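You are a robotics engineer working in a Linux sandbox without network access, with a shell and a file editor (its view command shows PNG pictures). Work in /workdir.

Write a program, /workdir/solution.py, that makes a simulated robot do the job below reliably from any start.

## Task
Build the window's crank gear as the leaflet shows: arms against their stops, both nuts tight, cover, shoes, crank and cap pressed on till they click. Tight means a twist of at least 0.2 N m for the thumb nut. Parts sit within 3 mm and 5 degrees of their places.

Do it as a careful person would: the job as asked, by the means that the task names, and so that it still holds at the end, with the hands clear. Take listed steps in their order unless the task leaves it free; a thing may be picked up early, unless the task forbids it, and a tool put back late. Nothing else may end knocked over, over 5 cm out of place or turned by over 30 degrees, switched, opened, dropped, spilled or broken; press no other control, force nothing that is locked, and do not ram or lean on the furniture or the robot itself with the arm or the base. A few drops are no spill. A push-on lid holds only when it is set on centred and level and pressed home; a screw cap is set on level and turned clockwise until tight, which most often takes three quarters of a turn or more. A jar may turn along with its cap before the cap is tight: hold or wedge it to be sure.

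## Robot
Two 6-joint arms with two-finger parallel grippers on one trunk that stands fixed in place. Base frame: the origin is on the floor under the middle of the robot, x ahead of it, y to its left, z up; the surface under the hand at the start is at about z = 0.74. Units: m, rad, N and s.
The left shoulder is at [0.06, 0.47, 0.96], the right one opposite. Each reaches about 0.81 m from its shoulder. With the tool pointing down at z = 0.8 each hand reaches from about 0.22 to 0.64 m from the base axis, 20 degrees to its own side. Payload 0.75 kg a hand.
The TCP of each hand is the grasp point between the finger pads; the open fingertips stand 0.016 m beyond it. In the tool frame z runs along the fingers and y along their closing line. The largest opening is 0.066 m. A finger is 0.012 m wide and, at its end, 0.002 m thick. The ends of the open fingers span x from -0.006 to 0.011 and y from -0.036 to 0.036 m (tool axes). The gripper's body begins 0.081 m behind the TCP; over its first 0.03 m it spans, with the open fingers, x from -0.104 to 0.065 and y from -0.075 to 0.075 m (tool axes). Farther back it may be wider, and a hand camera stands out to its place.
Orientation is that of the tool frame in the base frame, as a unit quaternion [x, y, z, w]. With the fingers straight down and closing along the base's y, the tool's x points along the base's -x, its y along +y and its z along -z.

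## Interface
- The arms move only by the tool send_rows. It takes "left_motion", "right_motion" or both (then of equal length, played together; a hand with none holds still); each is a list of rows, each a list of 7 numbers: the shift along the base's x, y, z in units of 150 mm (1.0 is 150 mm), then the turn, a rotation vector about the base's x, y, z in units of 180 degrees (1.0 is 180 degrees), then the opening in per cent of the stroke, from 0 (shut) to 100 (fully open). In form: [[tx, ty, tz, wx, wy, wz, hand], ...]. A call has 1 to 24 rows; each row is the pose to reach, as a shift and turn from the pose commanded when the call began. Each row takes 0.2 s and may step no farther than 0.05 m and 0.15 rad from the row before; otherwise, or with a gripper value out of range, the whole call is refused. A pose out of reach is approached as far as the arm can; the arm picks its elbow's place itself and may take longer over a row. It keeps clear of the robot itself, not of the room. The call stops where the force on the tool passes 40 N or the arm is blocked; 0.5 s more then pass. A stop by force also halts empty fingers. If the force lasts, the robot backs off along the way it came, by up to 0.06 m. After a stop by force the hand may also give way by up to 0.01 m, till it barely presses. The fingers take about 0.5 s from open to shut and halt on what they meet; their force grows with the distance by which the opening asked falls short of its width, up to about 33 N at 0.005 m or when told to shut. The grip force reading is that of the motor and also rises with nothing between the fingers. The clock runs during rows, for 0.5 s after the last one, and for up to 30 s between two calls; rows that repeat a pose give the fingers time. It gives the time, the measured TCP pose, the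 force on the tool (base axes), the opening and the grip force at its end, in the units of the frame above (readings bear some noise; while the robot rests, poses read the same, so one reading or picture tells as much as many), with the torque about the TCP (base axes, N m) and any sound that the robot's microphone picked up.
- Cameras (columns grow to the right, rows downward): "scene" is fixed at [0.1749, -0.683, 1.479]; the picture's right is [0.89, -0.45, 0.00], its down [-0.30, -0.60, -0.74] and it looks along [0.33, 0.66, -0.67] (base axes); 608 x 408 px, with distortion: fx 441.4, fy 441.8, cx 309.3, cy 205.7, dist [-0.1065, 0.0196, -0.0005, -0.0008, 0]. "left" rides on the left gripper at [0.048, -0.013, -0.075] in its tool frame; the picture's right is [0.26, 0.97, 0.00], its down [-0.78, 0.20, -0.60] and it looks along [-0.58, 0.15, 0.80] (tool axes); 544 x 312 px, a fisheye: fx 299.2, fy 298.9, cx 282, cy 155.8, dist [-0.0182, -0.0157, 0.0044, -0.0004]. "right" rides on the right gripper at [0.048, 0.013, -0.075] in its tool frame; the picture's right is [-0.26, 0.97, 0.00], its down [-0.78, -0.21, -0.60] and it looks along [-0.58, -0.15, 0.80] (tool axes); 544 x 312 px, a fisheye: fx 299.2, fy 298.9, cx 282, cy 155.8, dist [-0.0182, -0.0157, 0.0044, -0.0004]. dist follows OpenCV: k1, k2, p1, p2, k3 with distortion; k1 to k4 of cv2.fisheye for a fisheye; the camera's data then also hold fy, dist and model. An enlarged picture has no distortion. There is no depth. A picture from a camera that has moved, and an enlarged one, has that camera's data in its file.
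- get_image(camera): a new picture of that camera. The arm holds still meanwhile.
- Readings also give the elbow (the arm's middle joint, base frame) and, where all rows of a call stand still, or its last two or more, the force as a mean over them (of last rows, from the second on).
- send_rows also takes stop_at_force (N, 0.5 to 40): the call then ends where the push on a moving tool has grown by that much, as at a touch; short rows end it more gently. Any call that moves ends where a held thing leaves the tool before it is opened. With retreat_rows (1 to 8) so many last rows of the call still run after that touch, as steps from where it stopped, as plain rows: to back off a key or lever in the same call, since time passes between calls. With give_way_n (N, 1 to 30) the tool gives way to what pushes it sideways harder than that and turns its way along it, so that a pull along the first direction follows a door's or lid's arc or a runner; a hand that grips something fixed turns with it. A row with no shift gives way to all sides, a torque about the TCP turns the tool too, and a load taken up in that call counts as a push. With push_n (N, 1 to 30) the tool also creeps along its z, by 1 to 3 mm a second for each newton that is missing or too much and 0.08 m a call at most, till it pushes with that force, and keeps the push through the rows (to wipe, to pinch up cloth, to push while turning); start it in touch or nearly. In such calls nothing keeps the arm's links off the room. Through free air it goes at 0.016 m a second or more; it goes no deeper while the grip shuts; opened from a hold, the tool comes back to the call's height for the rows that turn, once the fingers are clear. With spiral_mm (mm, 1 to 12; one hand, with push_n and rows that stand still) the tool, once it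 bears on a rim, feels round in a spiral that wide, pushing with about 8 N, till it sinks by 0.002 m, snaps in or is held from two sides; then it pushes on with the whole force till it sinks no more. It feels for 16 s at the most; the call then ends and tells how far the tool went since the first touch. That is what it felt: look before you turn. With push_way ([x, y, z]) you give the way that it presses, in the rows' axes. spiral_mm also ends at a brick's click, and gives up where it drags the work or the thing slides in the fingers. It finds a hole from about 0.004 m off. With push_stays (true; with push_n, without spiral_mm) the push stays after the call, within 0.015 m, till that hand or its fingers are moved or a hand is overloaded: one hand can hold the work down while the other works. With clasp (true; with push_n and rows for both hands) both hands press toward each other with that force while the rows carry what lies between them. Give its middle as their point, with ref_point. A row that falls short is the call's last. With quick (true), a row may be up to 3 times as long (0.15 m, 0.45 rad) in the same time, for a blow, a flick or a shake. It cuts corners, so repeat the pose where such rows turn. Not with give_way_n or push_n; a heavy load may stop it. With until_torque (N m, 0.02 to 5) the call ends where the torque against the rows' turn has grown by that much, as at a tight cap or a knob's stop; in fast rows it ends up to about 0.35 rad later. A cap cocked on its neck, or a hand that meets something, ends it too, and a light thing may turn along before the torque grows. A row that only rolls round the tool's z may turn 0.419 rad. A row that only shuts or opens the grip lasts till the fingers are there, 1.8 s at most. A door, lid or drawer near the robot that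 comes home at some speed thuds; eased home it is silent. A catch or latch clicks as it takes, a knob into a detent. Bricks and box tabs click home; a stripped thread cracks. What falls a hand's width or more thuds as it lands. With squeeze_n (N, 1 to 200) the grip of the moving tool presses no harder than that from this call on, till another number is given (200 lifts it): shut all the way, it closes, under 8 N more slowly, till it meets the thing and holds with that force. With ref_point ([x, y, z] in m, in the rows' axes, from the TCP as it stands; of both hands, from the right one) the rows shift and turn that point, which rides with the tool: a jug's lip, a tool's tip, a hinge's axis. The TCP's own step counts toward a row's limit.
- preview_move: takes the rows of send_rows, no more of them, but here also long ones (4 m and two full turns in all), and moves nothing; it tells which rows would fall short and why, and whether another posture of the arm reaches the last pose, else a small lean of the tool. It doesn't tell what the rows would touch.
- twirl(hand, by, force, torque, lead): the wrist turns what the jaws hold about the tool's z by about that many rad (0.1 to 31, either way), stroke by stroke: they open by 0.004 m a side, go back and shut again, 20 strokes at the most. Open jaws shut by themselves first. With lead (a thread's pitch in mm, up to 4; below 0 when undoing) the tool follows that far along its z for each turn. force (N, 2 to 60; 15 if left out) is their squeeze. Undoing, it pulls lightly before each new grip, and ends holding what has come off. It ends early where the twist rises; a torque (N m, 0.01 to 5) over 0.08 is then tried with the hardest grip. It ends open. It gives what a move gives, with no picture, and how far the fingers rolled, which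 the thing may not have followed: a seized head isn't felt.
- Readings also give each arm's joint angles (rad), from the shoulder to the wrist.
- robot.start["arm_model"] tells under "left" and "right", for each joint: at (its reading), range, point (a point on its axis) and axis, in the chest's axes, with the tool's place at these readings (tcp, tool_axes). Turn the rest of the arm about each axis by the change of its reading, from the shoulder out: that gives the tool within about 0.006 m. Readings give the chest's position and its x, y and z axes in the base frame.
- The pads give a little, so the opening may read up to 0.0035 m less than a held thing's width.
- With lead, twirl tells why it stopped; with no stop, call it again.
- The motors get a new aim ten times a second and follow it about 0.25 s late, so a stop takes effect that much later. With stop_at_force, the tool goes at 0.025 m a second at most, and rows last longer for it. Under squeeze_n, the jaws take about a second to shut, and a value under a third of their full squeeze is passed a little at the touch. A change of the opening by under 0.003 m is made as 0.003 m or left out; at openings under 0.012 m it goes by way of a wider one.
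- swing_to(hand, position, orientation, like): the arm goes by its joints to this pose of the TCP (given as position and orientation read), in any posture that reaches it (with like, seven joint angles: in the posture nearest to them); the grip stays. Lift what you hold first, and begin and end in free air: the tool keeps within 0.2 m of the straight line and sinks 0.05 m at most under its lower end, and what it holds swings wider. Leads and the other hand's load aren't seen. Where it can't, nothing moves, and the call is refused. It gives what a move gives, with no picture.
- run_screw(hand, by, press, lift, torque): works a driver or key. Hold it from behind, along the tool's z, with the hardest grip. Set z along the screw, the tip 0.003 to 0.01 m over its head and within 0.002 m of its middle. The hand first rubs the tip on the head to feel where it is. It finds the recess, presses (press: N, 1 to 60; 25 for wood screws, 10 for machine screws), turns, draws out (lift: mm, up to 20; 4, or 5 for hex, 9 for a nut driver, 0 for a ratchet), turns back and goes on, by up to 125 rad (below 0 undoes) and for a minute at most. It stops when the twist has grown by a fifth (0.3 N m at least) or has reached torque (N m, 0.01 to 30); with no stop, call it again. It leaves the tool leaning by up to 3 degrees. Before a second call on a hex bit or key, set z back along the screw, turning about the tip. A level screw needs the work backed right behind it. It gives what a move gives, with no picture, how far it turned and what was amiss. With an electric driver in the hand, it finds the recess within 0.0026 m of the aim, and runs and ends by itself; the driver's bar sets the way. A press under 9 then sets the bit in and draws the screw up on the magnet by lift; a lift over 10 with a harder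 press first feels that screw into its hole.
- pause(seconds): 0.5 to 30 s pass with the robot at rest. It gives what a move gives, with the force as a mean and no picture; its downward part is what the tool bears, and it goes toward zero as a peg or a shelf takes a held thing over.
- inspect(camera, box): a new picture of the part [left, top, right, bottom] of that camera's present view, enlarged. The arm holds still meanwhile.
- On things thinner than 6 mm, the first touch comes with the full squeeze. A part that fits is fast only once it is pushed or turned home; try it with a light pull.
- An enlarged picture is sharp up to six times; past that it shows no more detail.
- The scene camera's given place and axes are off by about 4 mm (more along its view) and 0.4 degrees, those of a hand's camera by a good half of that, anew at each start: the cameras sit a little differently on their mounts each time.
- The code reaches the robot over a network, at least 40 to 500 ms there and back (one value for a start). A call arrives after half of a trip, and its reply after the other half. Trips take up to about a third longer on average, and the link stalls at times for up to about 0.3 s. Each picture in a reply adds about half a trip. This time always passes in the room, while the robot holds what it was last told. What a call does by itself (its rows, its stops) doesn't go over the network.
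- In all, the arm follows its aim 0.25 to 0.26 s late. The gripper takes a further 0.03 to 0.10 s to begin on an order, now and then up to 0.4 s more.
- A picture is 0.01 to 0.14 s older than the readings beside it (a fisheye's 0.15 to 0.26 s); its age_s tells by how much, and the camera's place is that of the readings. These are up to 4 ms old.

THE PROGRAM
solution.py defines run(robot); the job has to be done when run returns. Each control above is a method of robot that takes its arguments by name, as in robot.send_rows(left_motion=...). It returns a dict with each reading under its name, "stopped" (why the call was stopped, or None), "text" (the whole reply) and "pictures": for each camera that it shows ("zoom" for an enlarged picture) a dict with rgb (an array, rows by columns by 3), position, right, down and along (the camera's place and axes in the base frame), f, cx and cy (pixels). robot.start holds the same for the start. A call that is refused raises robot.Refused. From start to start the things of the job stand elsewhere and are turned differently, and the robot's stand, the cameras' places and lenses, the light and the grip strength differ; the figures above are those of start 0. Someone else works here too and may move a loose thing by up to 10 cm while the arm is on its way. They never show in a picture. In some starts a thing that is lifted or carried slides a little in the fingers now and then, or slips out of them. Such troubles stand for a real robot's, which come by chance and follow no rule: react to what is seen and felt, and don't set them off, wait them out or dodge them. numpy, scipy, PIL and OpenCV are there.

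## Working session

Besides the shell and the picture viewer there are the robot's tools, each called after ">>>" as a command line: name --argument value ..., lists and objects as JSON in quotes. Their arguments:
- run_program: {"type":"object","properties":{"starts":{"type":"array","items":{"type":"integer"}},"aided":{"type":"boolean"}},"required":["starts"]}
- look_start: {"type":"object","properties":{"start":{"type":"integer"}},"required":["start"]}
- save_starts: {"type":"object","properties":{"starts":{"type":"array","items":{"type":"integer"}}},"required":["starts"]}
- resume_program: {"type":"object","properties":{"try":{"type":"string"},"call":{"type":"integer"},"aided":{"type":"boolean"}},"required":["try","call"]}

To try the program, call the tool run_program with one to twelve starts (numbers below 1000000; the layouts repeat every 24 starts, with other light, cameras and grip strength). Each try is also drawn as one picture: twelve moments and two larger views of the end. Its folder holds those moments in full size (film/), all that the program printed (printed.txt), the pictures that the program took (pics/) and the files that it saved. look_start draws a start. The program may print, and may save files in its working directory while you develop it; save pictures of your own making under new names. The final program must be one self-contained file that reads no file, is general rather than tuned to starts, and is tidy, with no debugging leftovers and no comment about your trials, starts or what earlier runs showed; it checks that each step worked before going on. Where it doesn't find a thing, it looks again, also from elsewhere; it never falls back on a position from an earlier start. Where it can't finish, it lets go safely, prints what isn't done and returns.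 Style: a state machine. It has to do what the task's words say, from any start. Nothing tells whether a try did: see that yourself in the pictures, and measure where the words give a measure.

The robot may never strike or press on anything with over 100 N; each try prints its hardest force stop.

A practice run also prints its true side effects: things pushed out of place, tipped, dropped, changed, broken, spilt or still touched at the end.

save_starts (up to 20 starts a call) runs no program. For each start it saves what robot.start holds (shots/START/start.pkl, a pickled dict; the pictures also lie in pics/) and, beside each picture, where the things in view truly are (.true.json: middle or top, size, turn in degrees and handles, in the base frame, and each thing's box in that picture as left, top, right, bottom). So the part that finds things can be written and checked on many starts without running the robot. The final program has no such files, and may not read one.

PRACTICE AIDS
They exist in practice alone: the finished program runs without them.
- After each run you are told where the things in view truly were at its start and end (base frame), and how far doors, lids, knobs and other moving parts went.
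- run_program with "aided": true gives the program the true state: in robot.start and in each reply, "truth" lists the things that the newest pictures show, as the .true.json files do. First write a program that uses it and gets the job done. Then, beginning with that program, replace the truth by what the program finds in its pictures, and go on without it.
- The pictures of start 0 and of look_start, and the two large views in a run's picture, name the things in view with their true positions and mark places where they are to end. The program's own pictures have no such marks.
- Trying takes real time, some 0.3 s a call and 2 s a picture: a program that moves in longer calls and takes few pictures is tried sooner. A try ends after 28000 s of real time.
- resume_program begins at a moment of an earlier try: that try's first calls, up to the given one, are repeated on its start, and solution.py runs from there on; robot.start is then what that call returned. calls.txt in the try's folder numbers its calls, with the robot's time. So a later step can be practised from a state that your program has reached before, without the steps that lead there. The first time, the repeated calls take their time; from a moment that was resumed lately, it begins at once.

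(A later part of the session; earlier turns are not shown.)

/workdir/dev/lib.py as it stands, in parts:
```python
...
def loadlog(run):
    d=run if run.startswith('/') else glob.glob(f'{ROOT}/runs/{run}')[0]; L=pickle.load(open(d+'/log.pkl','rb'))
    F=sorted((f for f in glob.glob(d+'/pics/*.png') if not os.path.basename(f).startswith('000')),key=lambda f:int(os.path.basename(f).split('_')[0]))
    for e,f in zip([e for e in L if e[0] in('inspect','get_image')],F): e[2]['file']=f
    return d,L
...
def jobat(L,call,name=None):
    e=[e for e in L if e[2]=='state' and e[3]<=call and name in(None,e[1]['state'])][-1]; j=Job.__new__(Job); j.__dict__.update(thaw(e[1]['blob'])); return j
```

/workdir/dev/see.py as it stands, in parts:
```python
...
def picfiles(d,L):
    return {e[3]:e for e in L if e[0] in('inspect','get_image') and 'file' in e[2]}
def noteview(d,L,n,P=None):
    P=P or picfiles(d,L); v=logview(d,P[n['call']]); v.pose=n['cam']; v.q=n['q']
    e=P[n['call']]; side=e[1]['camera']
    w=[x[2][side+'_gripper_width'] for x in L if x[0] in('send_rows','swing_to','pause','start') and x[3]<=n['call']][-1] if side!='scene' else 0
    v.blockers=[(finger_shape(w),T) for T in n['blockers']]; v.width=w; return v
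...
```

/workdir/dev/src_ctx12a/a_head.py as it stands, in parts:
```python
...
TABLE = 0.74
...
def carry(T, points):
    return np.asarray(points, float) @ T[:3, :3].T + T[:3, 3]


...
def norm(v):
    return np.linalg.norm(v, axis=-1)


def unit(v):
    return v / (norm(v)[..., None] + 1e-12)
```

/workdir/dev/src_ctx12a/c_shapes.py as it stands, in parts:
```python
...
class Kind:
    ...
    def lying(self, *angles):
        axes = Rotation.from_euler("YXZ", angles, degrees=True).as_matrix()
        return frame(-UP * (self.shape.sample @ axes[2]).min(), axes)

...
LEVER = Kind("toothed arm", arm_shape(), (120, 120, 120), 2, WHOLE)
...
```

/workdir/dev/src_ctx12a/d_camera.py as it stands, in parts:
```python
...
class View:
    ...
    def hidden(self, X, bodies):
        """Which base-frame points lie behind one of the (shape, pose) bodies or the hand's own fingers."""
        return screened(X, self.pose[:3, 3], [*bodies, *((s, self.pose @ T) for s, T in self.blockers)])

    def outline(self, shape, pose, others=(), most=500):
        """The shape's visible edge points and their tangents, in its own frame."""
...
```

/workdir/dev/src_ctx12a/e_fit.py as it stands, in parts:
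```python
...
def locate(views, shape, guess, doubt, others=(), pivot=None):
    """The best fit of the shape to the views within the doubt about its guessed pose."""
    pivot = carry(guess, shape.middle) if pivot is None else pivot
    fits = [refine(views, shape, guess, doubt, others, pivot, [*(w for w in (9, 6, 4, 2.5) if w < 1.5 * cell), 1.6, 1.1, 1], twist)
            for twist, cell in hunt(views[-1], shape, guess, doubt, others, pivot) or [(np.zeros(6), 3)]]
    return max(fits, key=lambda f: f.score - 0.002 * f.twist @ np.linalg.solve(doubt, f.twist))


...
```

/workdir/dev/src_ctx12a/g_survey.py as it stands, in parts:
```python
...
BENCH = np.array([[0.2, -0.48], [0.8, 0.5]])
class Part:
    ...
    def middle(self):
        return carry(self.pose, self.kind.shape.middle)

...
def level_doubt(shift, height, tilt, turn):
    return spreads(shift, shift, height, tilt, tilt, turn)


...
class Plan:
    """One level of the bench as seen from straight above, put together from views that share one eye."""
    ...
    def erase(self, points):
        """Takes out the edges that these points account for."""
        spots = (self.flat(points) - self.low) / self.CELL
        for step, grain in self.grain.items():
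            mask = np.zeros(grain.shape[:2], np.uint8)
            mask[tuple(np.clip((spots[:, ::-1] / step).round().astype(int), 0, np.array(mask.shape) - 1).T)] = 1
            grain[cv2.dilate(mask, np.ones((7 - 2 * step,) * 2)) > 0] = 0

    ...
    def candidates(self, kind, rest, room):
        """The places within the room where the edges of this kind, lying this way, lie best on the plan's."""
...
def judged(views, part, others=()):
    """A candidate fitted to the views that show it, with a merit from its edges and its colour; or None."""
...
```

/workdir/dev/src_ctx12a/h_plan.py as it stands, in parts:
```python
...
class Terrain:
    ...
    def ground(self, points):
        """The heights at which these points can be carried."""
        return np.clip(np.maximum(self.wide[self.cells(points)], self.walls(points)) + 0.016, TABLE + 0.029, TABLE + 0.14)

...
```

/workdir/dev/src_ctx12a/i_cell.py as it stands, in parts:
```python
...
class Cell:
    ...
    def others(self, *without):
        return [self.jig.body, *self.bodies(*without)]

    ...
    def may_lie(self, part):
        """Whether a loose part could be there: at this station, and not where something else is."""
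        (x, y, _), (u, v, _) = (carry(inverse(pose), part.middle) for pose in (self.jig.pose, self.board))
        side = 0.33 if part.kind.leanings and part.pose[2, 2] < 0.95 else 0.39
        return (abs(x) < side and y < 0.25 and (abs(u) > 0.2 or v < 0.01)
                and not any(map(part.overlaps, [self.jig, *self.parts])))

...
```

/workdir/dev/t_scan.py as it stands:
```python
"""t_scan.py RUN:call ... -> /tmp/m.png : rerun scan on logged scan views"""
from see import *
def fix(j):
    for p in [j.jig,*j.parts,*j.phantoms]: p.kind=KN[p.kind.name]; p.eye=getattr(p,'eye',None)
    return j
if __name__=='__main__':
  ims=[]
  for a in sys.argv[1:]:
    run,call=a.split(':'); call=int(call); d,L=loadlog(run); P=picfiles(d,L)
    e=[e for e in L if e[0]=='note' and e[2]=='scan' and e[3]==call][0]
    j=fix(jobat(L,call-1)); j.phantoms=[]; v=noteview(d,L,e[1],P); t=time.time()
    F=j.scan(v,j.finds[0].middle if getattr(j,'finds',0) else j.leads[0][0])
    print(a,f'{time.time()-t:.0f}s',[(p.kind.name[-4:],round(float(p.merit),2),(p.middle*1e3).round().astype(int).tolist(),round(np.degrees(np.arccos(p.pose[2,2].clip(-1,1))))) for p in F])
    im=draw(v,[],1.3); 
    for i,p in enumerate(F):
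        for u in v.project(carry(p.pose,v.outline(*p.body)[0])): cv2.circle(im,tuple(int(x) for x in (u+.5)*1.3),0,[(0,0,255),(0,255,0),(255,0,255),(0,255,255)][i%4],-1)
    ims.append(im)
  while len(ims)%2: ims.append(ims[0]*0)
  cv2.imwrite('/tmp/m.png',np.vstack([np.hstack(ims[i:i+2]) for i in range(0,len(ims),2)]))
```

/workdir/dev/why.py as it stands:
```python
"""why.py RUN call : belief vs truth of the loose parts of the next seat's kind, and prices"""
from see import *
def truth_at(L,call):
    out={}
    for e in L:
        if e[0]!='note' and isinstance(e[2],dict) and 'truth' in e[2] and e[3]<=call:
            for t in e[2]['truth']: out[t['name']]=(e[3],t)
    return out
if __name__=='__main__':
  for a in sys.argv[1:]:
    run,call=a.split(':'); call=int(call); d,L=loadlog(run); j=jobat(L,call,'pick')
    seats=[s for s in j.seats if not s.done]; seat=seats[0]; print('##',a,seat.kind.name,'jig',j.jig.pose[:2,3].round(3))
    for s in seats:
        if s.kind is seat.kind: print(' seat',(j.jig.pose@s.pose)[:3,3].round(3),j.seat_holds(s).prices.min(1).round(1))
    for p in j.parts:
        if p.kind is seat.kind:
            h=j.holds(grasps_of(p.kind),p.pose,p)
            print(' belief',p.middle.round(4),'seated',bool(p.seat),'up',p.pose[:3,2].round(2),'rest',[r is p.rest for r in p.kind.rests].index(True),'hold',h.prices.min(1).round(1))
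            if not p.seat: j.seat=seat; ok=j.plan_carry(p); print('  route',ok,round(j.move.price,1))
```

```bash
cd /workdir/dev; cat see.py; cat > a_tmp.py <<'E'
from why import *
d,L=loadlog('026_start21')
for e in L:
    if e[0]=='note' and e[2] in('spot','scan') and 213<e[3]<232 and e[1]['items']:
        p=e[1]['items'][0][1]; print(e[3],e[2],(carry(p,LEVER.shape.middle)*1e3).round(1),np.degrees(Rotation.from_matrix(p[:3,:3]).as_euler('ZYX')).round(1),(p[:3,3]*1e3).round(1), 'eye',e[1]['cam'][:3,3].round(3))
for c in (218,220,225,229):
    T=truth_at(L,c)
    print(c,[(k,t[0],t[1]['centre'],t[1].get('yaw'),t[1].get('tilt')) for k,t in T.items() if 'arm' in k or 'nut' in k])
E
python a_tmp.py; python see.py 026_start21 218 220 225 229 s=1.3 w=0 c=2
```

```text
"""see.py RUN call[:tag] ...  -> /tmp/m.png ; options s=scale w=width h=height raw=1 c=cols"""
from lib import *
KN={k.name:k for k in KINDS+[JIG]}
def picfiles(d,L):
    return {e[3]:e for e in L if e[0] in('inspect','get_image') and 'file' in e[2]}
def noteview(d,L,n,P=None):
    P=P or picfiles(d,L); v=logview(d,P[n['call']]); v.pose=n['cam']; v.q=n['q']
    e=P[n['call']]; side=e[1]['camera']
    w=[x[2][side+'_gripper_width'] for x in L if x[0] in('send_rows','swing_to','pause','start') and x[3]<=n['call']][-1] if side!='scene' else 0
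    v.blockers=[(finger_shape(w),T) for T in n['blockers']]; v.width=w; return v
if __name__=='__main__':
    o=dict(a.split('=') for a in sys.argv[2:] if '=' in a); d,L=loadlog(sys.argv[1]); P=picfiles(d,L); ims=[]
    s=float(o.get('s',3)); w=int(o.get('w',400)); h=int(o.get('h',330)); c=int(o.get('c',3))
    for a in [a for a in sys.argv[2:] if '=' not in a]:
        call,_,tag=a.partition(':'); N=[e for e in L if e[0]=='note' and e[1].get('call')==int(call) and e[2].startswith(tag)]
        n=N[0][1]; v=noteview(d,L,n,P); items=[(KN[k].shape,T) for k,T in n['items']]
        mid=carry(items[0][1],items[0][0].middle if 'o' not in o else np.zeros(3)) if items else None
        for it in ([[],items] if o.get('raw')=='2' else [[]] if o.get('raw') else [items]):
            im=draw(v,it,s,(mid,w,h) if w else None); cv2.putText(im,f'{call} {N[0][2]}',(3,14),0,.5,(0,255,255),1); ims.append(im)
    while len(ims)%c: ims.append(ims[0]*0)
    cv2.imwrite('/tmp/m.png',np.vstack([np.hstack(ims[i:i+c]) for i in range(0,len(ims),c)]))
218 scan [471.5 -79.6 753.2] [91.7  3.6 24.2] [ 470.2 -126.6  750.1] eye [0.36 0.06 0.92]
220 spot [471.8 -79.7 754.3] [91.9  3.7 22.8] [ 470.8 -126.7  751.2] eye [0.44 0.12 0.89]
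225 spot [478.7 -82.8 755.6] [94.2  5.4 24.9] [ 479.4 -129.9  754. ] eye [ 0.3  -0.19  0.89]
229 scan [473.6 -80.4 753.7] [92.1  4.1 23.4] [ 472.6 -127.4  751. ] eye [ 0.31 -0.17  0.92]
218 [('toothed window arm', 218, [0.452, -0.235, 0.746], -76.0, 0), ('thumb nut', 218, [0.442, -0.115, 0.75], 108.0, 24)]
220 [('toothed window arm', 220, [0.452, -0.235, 0.746], -76.0, 0), ('thumb nut', 220, [0.442, -0.115, 0.75], 108.0, 24)]
225 [('toothed window arm', 225, [0.452, -0.235, 0.746], -76.0, 0), ('thumb nut', 225, [0.442, -0.115, 0.75], 108.0, 24)]
229 [('toothed window arm', 229, [0.452, -0.235, 0.746], -76.0, 0), ('thumb nut', 229, [0.442, -0.115, 0.75], 108.0, 24)]
```

View /tmp/m.png

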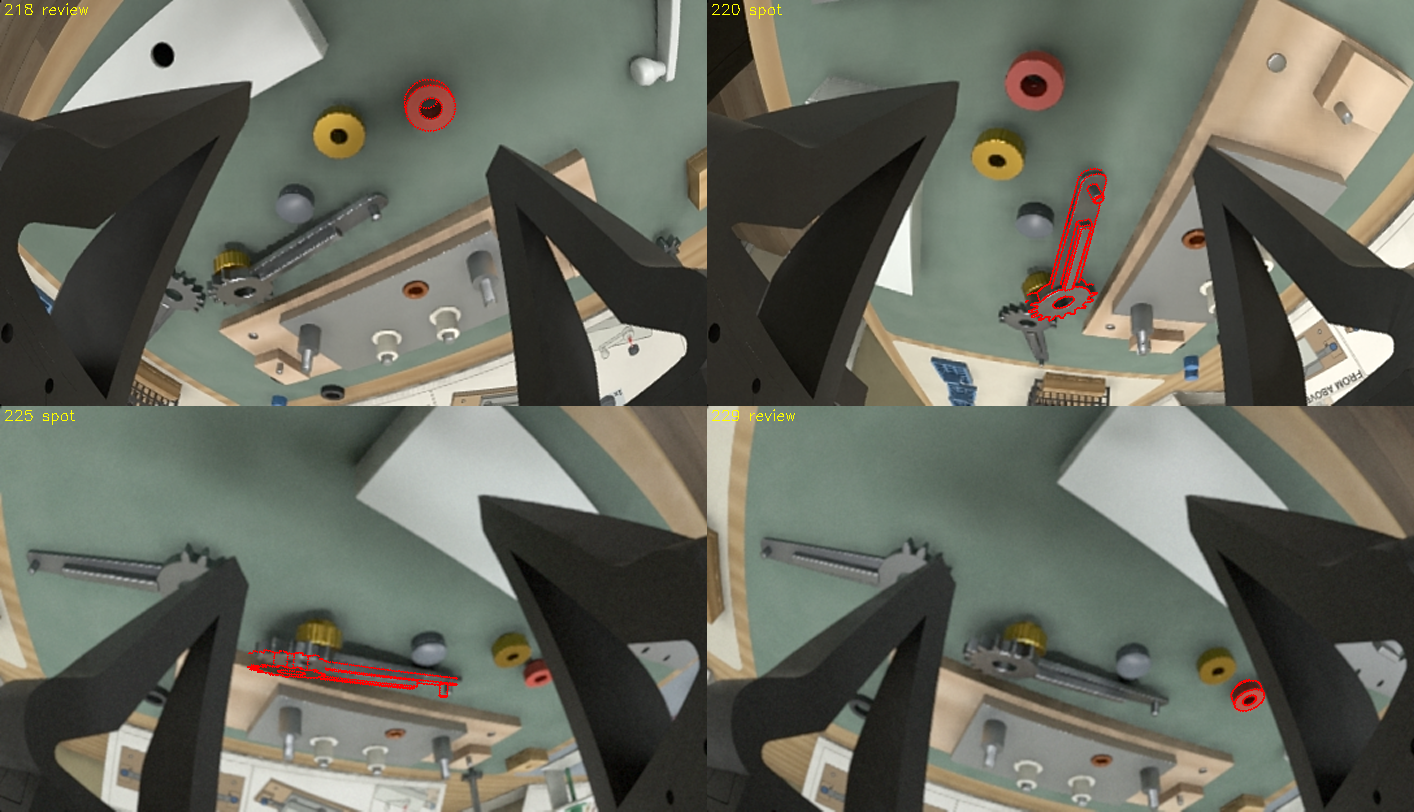

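```bash
cd /workdir/dev; time python t_scan.py 026_start21:231 026_start21:233 026_start21:255 026_start21:259 026_start21:261 026_start21:265
```

```text
026_start21:231 49s []
026_start21:233 49s []
026_start21:255 17s []
026_start21:259 38s []
026_start21:261 37s []
026_start21:265 60s []
real	4m11.127s
user	5m48.696s
sys	0m0.214s
```

View /tmp/m.png

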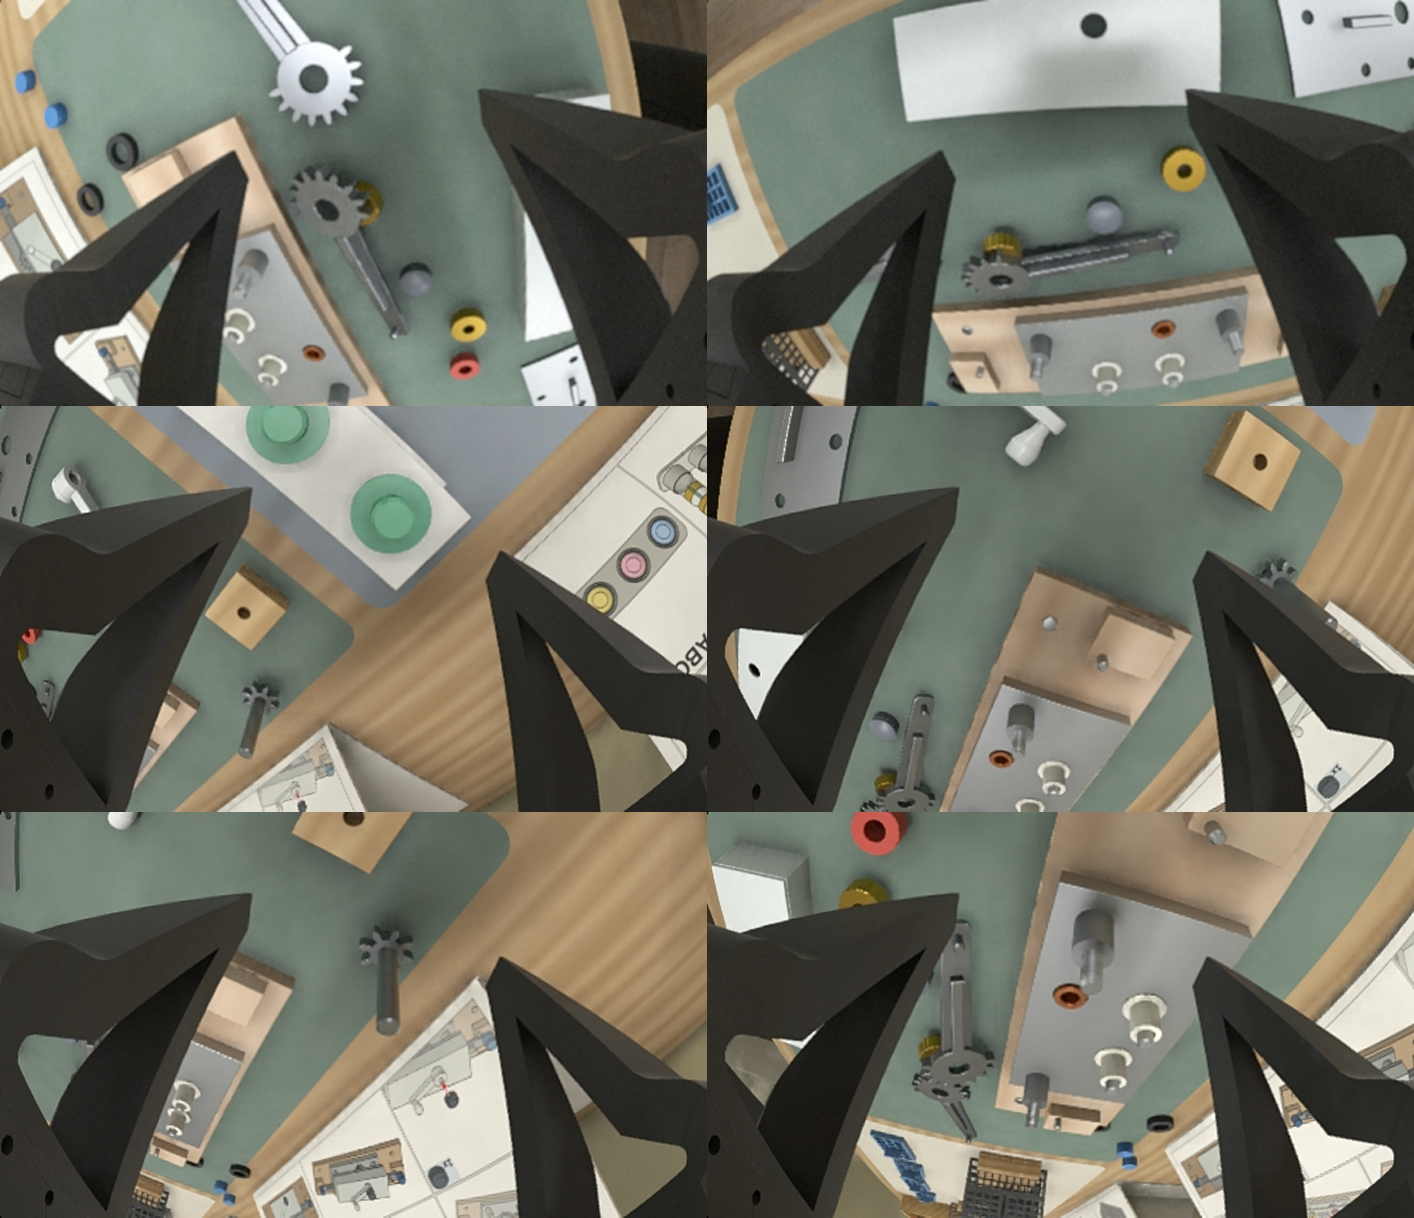

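```bash
cd /workdir/dev; grep -n "scan\|SETB" ../runs/026_start18/notes.txt | head -8 | cut -c1-120; cat > a_tmp.py <<'E'
from t_scan import *
cv2.setNumThreads(1)
LEVER.rests=[LEVER.lying(0,0,0),LEVER.lying(-177.8,0,0)]
def eul(p): return np.degrees(Rotation.from_matrix(p[:3,:3]).as_euler('ZYX')).round().astype(int)
def one(a):
    run,call=a.split(':'); call=int(call); d,L=loadlog(run); P=picfiles(d,L)
    e=[e for e in L if e[0]=='note' and e[2]=='scan' and e[3]==call][0]
    j=fix(jobat(L,call-1)); v=noteview(d,L,e[1],P); place=j.leads[0][0]; bodies=j.others(); out=[a]
    region=np.clip(place[:2] + [[-0.16], [0.16]], *BENCH)
    known = np.vstack([carry(pose, v.outline(shape, pose, bodies, 3000)[0]) for shape, pose in bodies])
    plan=Plan([v],region+[[-0.03],[0.03]]); spots = plan.ground[::4, ::4].reshape(-1, 3); plan.erase(np.vstack([known, spots[v.hidden(spots, ())]]))
    for ri,rest in enumerate(LEVER.rests):
        t=time.time(); C=plan.candidates(LEVER,rest,np.ones(plan.ground.shape[:2],bool)); t1=time.time()-t
        for c in [c for c in C if j.may_lie(c)][:3]:
            f=judged([v],c,bodies); t=time.time()
            fit=locate([v],LEVER.shape,c.pose,level_doubt(.005,.006,.17,.06),bodies)
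            out.append(f' r{ri} {t1:.1f}s cand {c.merit:.2f} {(c.pose[:2,3]*1e3).round()} {eul(c.pose)[0]} flat {f.merit if f else -1:.2f} | free {fit.score:.2f} {fit.poorest:.2f} n{fit.count} {(fit.pose[:3,3]*1e3).round()} {eul(fit.pose)} low {1e3*(carry(fit.pose,LEVER.shape.sample)[:,2].min()-TABLE):.0f} {time.time()-t:.1f}s')
    return '\n'.join(out)
import multiprocessing as mp
with mp.Pool(2) as p: print('\n'.join(p.map(one,sys.argv[1:],1)))
E
S=$(grep " scan " ../runs/026_start18/notes.txt | head -3 | awk '{printf "026_start18:%s ",$1}'); time python a_tmp.py 026_start21:229 026_start21:231 026_start21:233 $S
```

```text
124:171 334s SETBACK text=what the right hand held has slipped out
130:176 342s scan found=[('spacer ring', 0.63), ('spacer ring', 0.57), ('spacer ring', 0.6)]
139:180 377s scan found=[]
145:182 389s scan found=[]
154:197 418s scan found=[]
158:199 426s scan found=[]
162:201 436s scan found=[]
169:203 445s scan found=[]
026_start21:229
 r0 0.8s cand 0.29 [470.   0.] -89 flat 0.26 | free 0.42 0.20 n500 [479.  -6. 735.] [-90   1  29] low -17 0.3s
 r0 0.8s cand 0.28 [468. -22.] -77 flat 0.26 | free 0.41 0.24 n500 [475. -16. 730.] [-81  -1   5] low -12 0.2s
 r0 0.8s cand 0.24 [478. -26.] -101 flat 0.21 | free 0.43 0.27 n500 [477. -24. 735.] [-100  -12    6] low -11 0.2s
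 r1 1.6s cand 0.22 [ 492. -142.] 97 flat 0.26 | free 0.50 0.22 n500 [ 500. -148.  758.] [  99   -8 -156] low 1 0.2s
 r1 1.6s cand 0.21 [ 480. -130.] 97 flat 0.20 | free 0.43 0.34 n500 [ 488. -131.  750.] [  96   -5 -177] low -1 0.3s
 r1 1.6s cand 0.20 [ 492. -150.] 103 flat 0.21 | free 0.45 0.25 n500 [ 502. -152.  755.] [  97   -7 -161] low -1 0.3s
026_start21:231
 r0 0.9s cand 0.25 [468. -12.] -83 flat 0.22 | free 0.35 0.15 n500 [465. -14. 737.] [-85   3  -9] low -10 0.2s
 r0 0.9s cand 0.23 [480. -98.] 100 flat 0.22 | free 0.39 0.22 n500 [ 476. -109.  748.] [91 13 -1] low -19 0.2s
 r0 0.9s cand 0.22 [480.   6.] -95 flat 0.20 | free 0.35 0.15 n500 [480.  -2. 719.] [-96 -21   5] low -31 0.3s
 r1 0.8s cand 0.21 [ 480. -122.] 91 flat 0.26 | free 0.46 0.26 n500 [ 480. -118.  735.] [ 91   6 179] low -30 0.2s
 r1 0.8s cand 0.19 [482.  -2.] -92 flat 0.18 | free 0.31 0.14 n487 [487.   3. 745.] [ -97  -13 -167] low -10 0.2s
 r1 0.8s cand 0.18 [488.   6.] -97 flat 0.17 | free 0.32 0.13 n485 [491.   8. 735.] [-101  -22 -167] low -21 0.2s
026_start21:233
 r0 0.9s cand 0.37 [ 470. -128.] 88 flat 0.36 | free 0.55 0.53 n500 [ 473. -128.  748.] [93  4 23] low -2 0.2s
 r0 0.9s cand 0.35 [470. -18.] -89 flat 0.25 | free 0.38 0.17 n500 [467. -24. 742.] [-88  -1   2] low 1 0.2s
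 r0 0.9s cand 0.33 [468. -30.] -83 flat 0.26 | free 0.42 0.19 n500 [465. -34. 744.] [-80  10 -15] low -17 0.2s
 r1 0.9s cand 0.30 [ 470. -128.] 91 flat 0.27 | free 0.46 0.36 n500 [ 477. -129.  753.] [  98    3 -153] low -6 0.3s
 r1 0.9s cand 0.28 [ 472. -138.] 97 flat 0.25 | free 0.49 0.39 n500 [ 477. -129.  753.] [ 101    0 -155] low -5 0.2s
 r1 0.9s cand 0.26 [466.   8.] -86 flat 0.22 | free 0.29 0.15 n500 [464.  10. 749.] [-90  -5 164] low -6 0.2s
026_start18:176
 r0 1.0s cand 0.30 [ 612. -132.] 88 flat 0.15 | free 0.45 0.27 n450 [ 607. -137.  745.] [89  3 16] low -3 0.2s
 r0 1.0s cand 0.29 [ 612. -110.] 88 flat 0.20 | free 0.37 0.21 n500 [ 608. -115.  746.] [91  1  5] low 3 0.2s
 r0 1.0s cand 0.28 [612. -44.] 83 flat 0.21 | free 0.48 0.12 n500 [607. -38. 746.] [83  1 33] low -7 0.2s
 r1 1.6s cand 0.29 [612.  30.] -97 flat 0.24 | free 0.53 0.21 n500 [609.  28. 749.] [ -94   -2 -176] low -1 0.2s
 r1 1.6s cand 0.29 [ 604. -112.] 91 flat 0.29 | free 0.43 0.12 n500 [ 604. -105.  751.] [ 95  -4 176] low 1 0.2s
 r1 1.6s cand 0.28 [612.  12.] -97 flat 0.25 | free 0.52 0.20 n500 [612.  13. 747.] [ -98   -4 -177] low -3 0.2s
026_start18:180
 r0 1.0s cand 0.36 [410. -70.] -71 flat 0.28 | free 0.41 0.32 n500 [410. -75. 742.] [-62  -2  -4] low 0 0.3s
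 r0 1.0s cand 0.35 [620.  68.] -95 flat 0.16 | free 0.52 0.24 n467 [609.  55. 752.] [-94   0  -5] low 10 0.1s
 r0 1.0s cand 0.33 [610. -56.] 83 flat 0.11 | free 0.46 0.18 n394 [610. -61. 743.] [84  2 41] low -13 0.2s
 r1 0.9s cand 0.27 [610.  74.] -92 flat 0.23 | free 0.78 0.16 n214 [605.  75. 758.] [ -93   -1 -145] low -3 0.1s
 r1 0.9s cand 0.26 [608. -72.] 91 flat 0.05 | free 0.79 0.75 n194 [616. -73. 744.] [101 -11 143] low -19 0.2s
 r1 0.9s cand 0.25 [402. -52.] -68 flat 0.27 | free 0.57 0.34 n495 [406. -64. 739.] [-65 -16 177] low -15 0.2s
026_start18:182
 r0 0.9s cand 0.32 [ 612. -118.] 88 flat 0.19 | free 0.35 0.13 n500 [ 610. -114.  740.] [91 -3 -5] low -3 0.1s
 r0 0.9s cand 0.31 [ 610. -192.] 88 flat 0.23 | free 0.40 0.24 n500 [ 604. -199.  737.] [ 88 -11  26] low -15 0.1s
 r0 0.9s cand 0.31 [618.  14.] -95 flat 0.20 | free 0.42 0.14 n500 [617.  11. 739.] [-96  -3   2] low -3 0.1s
 r1 0.8s cand 0.29 [606.  10.] -92 flat 0.23 | free 0.41 0.11 n479 [610.  17. 746.] [ -93   -2 -165] low -8 0.2s
 r1 0.8s cand 0.28 [606.  36.] -92 flat 0.19 | free 0.39 0.10 n500 [605.  36. 751.] [ -89    1 -161] low -5 0.2s
 r1 0.8s cand 0.28 [ 620. -224.] 91 flat 0.24 | free 0.61 0.48 n275 [ 612. -221.  758.] [ 88   0 134] low -6 0.1s
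real	0m13.855s
user	0m25.333s
sys	0m0.506s
```

```bash
cd /workdir/dev; python see.py 026_start18 176:scan 178 180:scan 182:scan s=1.3 w=0 c=2 raw=1; cat src_ctx12a/d_camera.py | sed -n 1,108p
```

```text
# ---------------------------------------------------------------- pictures

def screened(X, eye, bodies):
    """Which of the points X the (shape, pose) bodies hide from an eye."""
    hidden, way = np.zeros(len(X), bool), unit(X - eye)
    for shape, pose in bodies:
        middle = carry(pose, shape.middle) - eye
        near = np.flatnonzero((norm(np.cross(way, middle)) < shape.radius) & ~hidden)
        if len(near):
            back = inverse(pose)
            hidden[near] = shape.hides(carry(back, X[near]), carry(back, eye))
    return hidden


class View:
    """One picture with its lens; pose is the camera's frame (right, down, along) in the base frame."""

    def __init__(self, picture):
        self.rgb = np.ascontiguousarray(picture["rgb"])
        u, _, v = np.linalg.svd(np.array([picture[k] for k in ("right", "down", "along")], float).T)
        self.pose = frame(picture["position"], u @ v)
        self.focal = np.array([picture["f"], picture.get("fy", picture["f"])])
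        self.centre = np.array([picture["cx"], picture["cy"]])
        self.model, self.dist = picture.get("model"), picture.get("dist")
        self.size = np.array(self.rgb.shape[1::-1])
        self.tones = cv2.GaussianBlur(self.rgb.astype(np.float32), (0, 0), 0.6)
        self.gain = 8 / np.sqrt(cv2.GaussianBlur(self.tones.mean(2), (0, 0), 4) + 12)
        self.blockers = []

    def pixels(self, X):
        """Pixels of points given in the camera's frame."""
        k = self.dist
        if self.model == "fisheye":
            r = np.hypot(X[..., 0], X[..., 1]) + 1e-12
            t = np.minimum(np.arctan2(r, X[..., 2]), 1.5)
            s = t * t
            flat = X[..., :2] * (t * (1 + s * (k[0] + s * (k[1] + s * (k[2] + s * k[3])))) / r)[..., None]
        else:
            flat = X[..., :2] / np.maximum(X[..., 2:], 1e-4)
            if self.model is not None:
                x, y = flat[..., 0], flat[..., 1]
                s = np.minimum(x * x + y * y, 1.5)
                gain = 1 + s * (k[0] + s * (k[1] + s * k[4]))
                flat = np.stack([x * gain + 2 * k[2] * x * y + k[3] * (s + 2 * x * x),
                                 y * gain + 2 * k[3] * x * y + k[2] * (s + 2 * y * y)], -1)
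        return flat * self.focal + self.centre

    def project(self, X):
        return self.pixels(carry(inverse(self.pose), X))

    def scale_at(self, point):
        """Pixels per metre at a point."""
        return self.focal[0] / norm(point - self.pose[:3, 3])

    def shows(self, pixels, border=3):
        return ((pixels > border) & (pixels < self.size - 1 - border)).all(-1)

    def hidden(self, X, bodies):
        """Which base-frame points lie behind one of the (shape, pose) bodies or the hand's own fingers."""
        return screened(X, self.pose[:3, 3], [*bodies, *((s, self.pose @ T) for s, T in self.blockers)])

    def outline(self, shape, pose, others=(), most=500):
        """The shape's visible edge points and their tangents, in its own frame."""
        P, T = shape.edges(carry(inverse(pose), self.pose[:3, 3]))
        X = carry(pose, P)
        if X[:, 2].min() < TABLE + 0.006:
            X[:, 2] = np.maximum(X[:, 2], X[:, 2].min() + MAT)
        P = carry(inverse(pose), X)
        keep = np.flatnonzero(self.shows(self.project(X)))
        keep = keep[~self.hidden(X[keep], [(shape, pose), *others])]
        if len(keep) > most:
            keep = keep[np.linspace(0, len(keep) - 1, most).astype(int)]
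        return P[keep], T[keep]

    def trace(self, seen, P, T):
        """Pixels and picture normals of edge points; seen is the shape's frame in the camera's."""
        pixels = self.pixels(carry(seen, P))
        along = unit(self.pixels(carry(seen, P + 1e-4 * T)) - pixels)
        return pixels, np.stack([along[..., 1], -along[..., 0]], -1)

    def steps(self, pixels, normals, reach):
        """Colour steps along each normal: their offsets (px) and strengths, the four strongest."""
        s = np.arange(-reach - 1.5, reach + 1.6, 0.5)
        along = np.c_[-normals[:, 1], normals[:, 0]]
        strip = sum(sample(self.tones, (pixels + k * along)[:, None] + s[:, None] * normals[:, None])
                    for k in (-1, 0, 1)) / 3
        slope = norm(strip[:, 2:] - strip[:, :-2]) * sample(self.gain, pixels[:, None]) / np.sqrt(3)
        a, b, c = slope[:, :-2], slope[:, 1:-1], slope[:, 2:]
        strength = np.where((b > a) & (b >= c), b, 0)
        offset = s[2:-2] + 0.25 * (a - c) / np.minimum(a - 2 * b + c, -1e-6)
        best = np.argsort(-strength * np.exp(-0.5 * (s[2:-2] / reach) ** 2), 1)[:, :4]
        return np.take_along_axis(offset, best, 1), np.take_along_axis(strength, best, 1)


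def sample(image, pixels):
    pixels = np.asarray(pixels, np.float32)
    return cv2.remap(image, pixels[..., 0], pixels[..., 1], cv2.INTER_LINEAR, borderMode=cv2.BORDER_REPLICATE)


def match_steps(offsets, strengths, moved, width):
    """For edge points that have moved along their normals: what is left to go, and a weight."""
    rest = offsets - moved[:, None]
    faith = strengths ** 2 / (strengths ** 2 + 3.5 ** 2)
    fit = faith * np.exp(-0.5 * np.minimum(rest / width, 9) ** 2)
    best = np.argmax(fit * (strengths + 1e-3) ** 0.5, 1)[:, None]
    return np.take_along_axis(rest, best, 1)[:, 0], np.take_along_axis(fit, best, 1)[:, 0]
```

View /tmp/m.png

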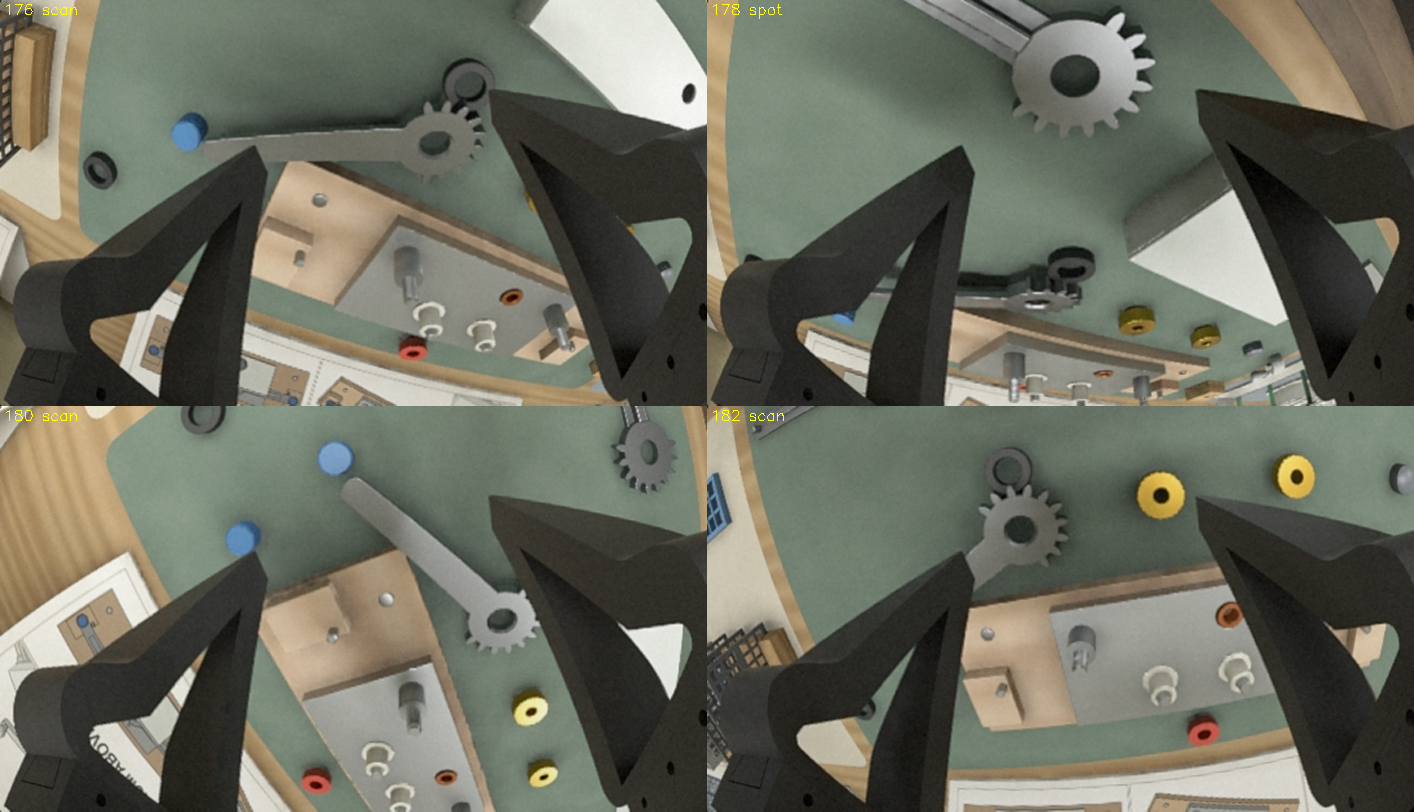

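```bash
cd /workdir/dev; cat > a_tmp.py <<'E'
from t_scan import *
from why import truth_at
cv2.setNumThreads(1)
def eul(p): return np.degrees(Rotation.from_matrix(p[:3,:3]).as_euler('ZYX')).round().astype(int)
old=Plan.stencil
def mk(power):
  def stencil(self, shape, pose, cell):
    s,c=old(self,shape,pose,cell)
    on=norm(s)>0; d=unit(s[on]); crowd=(np.maximum(d@d.T,0)**4).mean(1)
    s[on]/=crowd[:,None]**power
    return s/norm(s).sum(),c
  return stencil
def one(a):
    run,call=a.split(':'); call=int(call); d,L=loadlog(run); P=picfiles(d,L)
    e=[e for e in L if e[0]=='note' and e[2]=='scan' and e[3]==call][0]
    j=fix(jobat(L,call-1)); v=noteview(d,L,e[1],P); place=j.finds[0].middle if j.finds else j.leads[0][0]; bodies=j.others(); out=[a]
    if '21' in run: mid,yaw,base=np.array([.4718,-.0797]),92,0
    else: mid,yaw,base=np.array([.4718,-.0797]),92,-177.8
    if '18' in run:
        T=[t for t in e and [x for x in L if x[0]=='get_image' and x[3]==call][0][2]['truth'] if 'arm' in t['name'] and t.get('tilt',0)>90]; 
        if not T: return a+' none'
        mid=np.array(T[0]['centre'][:2]); out.append(str(T[0]['centre'])+str(T[0]['yaw']))
    region=np.clip(place[:2] + [[-0.16], [0.16]], *BENCH)
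    known = np.vstack([carry(pose, v.outline(shape, pose, bodies, 3000)[0]) for shape, pose in bodies])
    plan=Plan([v],region+[[-0.03],[0.03]]); spots = plan.ground[::4, ::4].reshape(-1, 3); plan.erase(np.vstack([known, spots[v.hidden(spots, ())]]))
    for power in (0,1):
      Plan.stencil=mk(power)
      for roll in (0,18,-18):
        C=plan.candidates(LEVER,LEVER.lying(base,roll,0),np.ones(plan.ground.shape[:2],bool))
        hit=[i for i,c in enumerate(C) if norm(c.middle[:2]-mid)<.016]; s=f' p{power} roll{roll} top {C[0].merit:.2f} '
        for i in hit[:2]:
            c=C[i]; fit=locate([v],LEVER.shape,c.pose,level_doubt(.005,.006,.17,.06),bodies)
            s+=f'| #{i} {c.merit:.2f} may{int(j.may_lie(c))} y{eul(c.pose)[0]} free {fit.score:.2f} {fit.poorest:.2f} {(fit.pose[:3,3]*1e3).round().astype(int)}{eul(fit.pose)}'
        out.append(s)
    return '\n'.join(out)
import multiprocessing as mp
with mp.Pool(2) as p: print('\n'.join(p.map(one,sys.argv[1:],1)))
E
time python a_tmp.py 026_start21:229 026_start21:231 026_start21:233 026_start18:176 026_start18:180 026_start18:182
```

```text
026_start21:229
 p0 roll0 top 0.32 | #1 0.30 may0 y94 free 0.58 0.50 [ 482 -124  740][95  1 22]| #3 0.28 may0 y83 free 0.49 0.32 [ 464 -117  755][84 12 -9]
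 p0 roll18 top 0.32 | #1 0.29 may0 y100 free 0.47 0.29 [ 471 -126  747][95  1  3]| #2 0.27 may0 y88 free 0.46 0.43 [ 462 -121  750][85  7 19]
 p0 roll-18 top 0.30 | #0 0.30 may0 y88 free 0.47 0.30 [ 463 -129  757][ 88   6 -11]| #4 0.27 may0 y83 free 0.50 0.34 [ 454 -125  766][ 79  16 -13]
 p1 roll0 top 0.16 | #0 0.16 may1 y88 free 0.50 0.31 [ 464 -129  754][89  6  5]| #1 0.14 may1 y-65 free 0.38 0.23 [460 -22 745][-67  12 -10]
 p1 roll18 top 0.15 | #0 0.15 may0 y100 free 0.59 0.53 [ 478 -125  744][94  2 23]| #4 0.13 may0 y100 free 0.51 0.40 [ 472 -140  753][99 -2 27]
 p1 roll-18 top 0.15 | #1 0.14 may0 y-101 free 0.43 0.27 [470 -36 733][-101  -13  -25]| #2 0.14 may1 y106 free 0.45 0.28 [ 482 -125  740][102  -4  -8]
026_start21:231
 p0 roll0 top 0.30 | #0 0.30 may0 y94 free 0.54 0.52 [ 474 -125  744][92  3 22]| #1 0.25 may0 y88 free 0.48 0.40 [ 476 -122  739][93  2 18]
 p0 roll18 top 0.31 | #0 0.31 may1 y94 free 0.56 0.55 [ 471 -128  751][91  4 24]| #1 0.23 may1 y-89 free 0.36 0.14 [469 -28 739][-91 -12  22]
 p0 roll-18 top 0.28 | #0 0.28 may1 y-83 free 0.36 0.17 [462 -21 744][-86   0 -12]| #1 0.27 may0 y94 free 0.46 0.35 [ 475 -129  755][93  6 -1]
 p1 roll0 top 0.16 | #0 0.16 may0 y94 free 0.54 0.52 [ 474 -125  744][92  3 22]| #1 0.13 may0 y83 free 0.42 0.27 [ 475 -130  754][91 12  6]
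 p1 roll18 top 0.17 | #0 0.17 may1 y94 free 0.56 0.55 [ 471 -128  751][91  4 24]| #8 0.13 may0 y-48 free 0.24 0.21 [451 -46 741][-52  -5  26]
 p1 roll-18 top 0.16 | #0 0.16 may0 y94 free 0.46 0.35 [ 475 -129  755][93  6 -1]| #6 0.12 may0 y106 free 0.37 0.24 [ 484 -125  746][101   2 -16]
026_start21:233
 p0 roll0 top 0.37 | #0 0.37 may1 y88 free 0.55 0.53 [ 473 -128  748][93  4 23]| #1 0.35 may1 y-89 free 0.38 0.17 [467 -24 742][-88  -1   2]
 p0 roll18 top 0.43 | #0 0.43 may1 y94 free 0.55 0.52 [ 473 -128  748][93  4 24]| #1 0.31 may1 y-89 free 0.40 0.18 [469 -28 737][-88  -5   3]
 p0 roll-18 top 0.41 | #0 0.41 may1 y94 free 0.51 0.36 [ 472 -128  745][93  1 -7]| #1 0.32 may1 y-89 free 0.39 0.16 [461 -18 746][-89  -5 -17]
 p1 roll0 top 0.19 | #3 0.16 may1 y83 free 0.48 0.33 [ 459 -121  761][81 16 -5]| #7 0.15 may1 y71 free 0.43 0.30 [ 457 -127  762][75 25  6]
 p1 roll18 top 0.25 | #0 0.25 may1 y94 free 0.55 0.52 [ 473 -128  748][93  4 24]| #3 0.18 may1 y83 free 0.54 0.50 [ 472 -128  749][92  4 26]
 p1 roll-18 top 0.17 | #0 0.17 may1 y100 free 0.51 0.35 [ 472 -129  744][95 -2 -6]| #3 0.15 may1 y71 free 0.47 0.30 [ 457 -124  767][78 22 -9]
026_start18:176
[0.42, -0.118, 0.75]-63.0
 p0 roll0 top 0.32 | #0 0.32 may0 y-62 free 0.57 0.46 [410 -74 751][-63  -4 172]| #36 0.17 may0 y-50 free 0.54 0.46 [411 -74 751][-62  -4 170]
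 p0 roll18 top 0.37 | #22 0.23 may0 y-62 free 0.53 0.21 [417 -66 732][ -61    0 -158]| #26 0.21 may1 y-56 free 0.46 0.33 [409 -76 752][-61  -3 176]
 p0 roll-18 top 0.40 | #12 0.25 may0 y-62 free 0.58 0.47 [410 -75 752][-63  -4 172]| #16 0.24 may1 y-62 free 0.57 0.46 [410 -75 752][-63  -4 172]
 p1 roll0 top 0.19 | #26 0.12 may0 y-80 free 0.57 0.46 [410 -75 752][-63  -4 172]| #36 0.12 may0 y156 free 0.33 0.29 [ 479 -118  740][159  -6 165]
 p1 roll18 top 0.16 | #11 0.13 may1 y-68 free 0.57 0.45 [410 -75 752][-63  -4 172]| #22 0.12 may0 y-62 free 0.53 0.21 [418 -65 731][ -61    0 -157]
 p1 roll-18 top 0.16 | #6 0.14 may1 y-68 free 0.58 0.47 [410 -75 752][-63  -4 172]| #50 0.11 may0 y-68 free 0.57 0.46 [410 -75 753][-63  -4 171]
026_start18:180
[0.42, -0.118, 0.75]-63.0
 p0 roll0 top 0.47 | #0 0.47 may0 y-62 free 0.70 0.55 [410 -75 750][-62  -2 171]| #11 0.21 may0 y-56 free 0.70 0.56 [410 -75 751][-63  -2 171]
 p0 roll18 top 0.41 | #0 0.41 may1 y-62 free 0.70 0.55 [410 -75 751][-63  -2 172]| #25 0.17 may1 y132 free 0.30 0.09 [ 457 -156  739][124 -21 179]
 p0 roll-18 top 0.37 | #0 0.37 may1 y-62 free 0.70 0.56 [410 -75 751][-63  -2 171]| #1 0.31 may1 y-62 free 0.70 0.56 [410 -75 751][-63  -2 171]
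 p1 roll0 top 0.38 | #0 0.38 may0 y-62 free 0.70 0.55 [410 -75 750][-62  -2 171]| #4 0.27 may1 y-86 free 0.37 0.25 [410 -75 750][-84  -4 170]
 p1 roll18 top 0.28 | #0 0.28 may1 y-62 free 0.70 0.55 [410 -75 751][-63  -2 172]| #3 0.20 may1 y-74 free 0.70 0.55 [410 -75 751][-63  -3 172]
 p1 roll-18 top 0.23 | #0 0.23 may1 y-62 free 0.70 0.56 [410 -75 751][-63  -2 171]| #1 0.17 may1 y-80 free 0.34 0.22 [409 -77 755][-89 -10 176]
026_start18:182
[0.42, -0.118, 0.75]-63.0
 p0 roll0 top 0.29 | #20 0.20 may1 y-62 free 0.66 0.53 [410 -77 746][ -63  -13 -177]| #43 0.13 may1 y-86 free 0.43 0.29 [411 -77 747][ -85  -13 -174]
 p0 roll18 top 0.35 | #27 0.21 may1 y-62 free 0.65 0.51 [410 -77 747][ -63  -14 -175]| #41 0.17 may1 y-86 free 0.46 0.35 [410 -76 748][ -86  -13 -170]
 p0 roll-18 top 0.35 | #17 0.24 may1 y-62 free 0.65 0.55 [410 -76 752][-62  -5 170]| #55 0.15 may1 y-86 free 0.44 0.27 [411 -76 750][ -84  -13 -177]
 p1 roll0 top 0.20 | #3 0.18 may1 y-86 free 0.43 0.29 [411 -77 747][ -85  -13 -174]| #5 0.18 may1 y-68 free 0.65 0.50 [410 -77 747][ -63  -14 -178]
 p1 roll18 top 0.27 | #4 0.22 may1 y-62 free 0.65 0.51 [410 -77 747][ -63  -14 -175]| #5 0.21 may1 y-86 free 0.46 0.35 [410 -76 748][ -86  -13 -170]
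 p1 roll-18 top 0.28 | #1 0.27 may1 y-62 free 0.65 0.55 [410 -76 752][-62  -5 170]| #11 0.20 may1 y-86 free 0.44 0.27 [411 -76 750][ -84  -13 -177]
real	1m0.833s
user	1m48.177s
sys	0m1.435s
```

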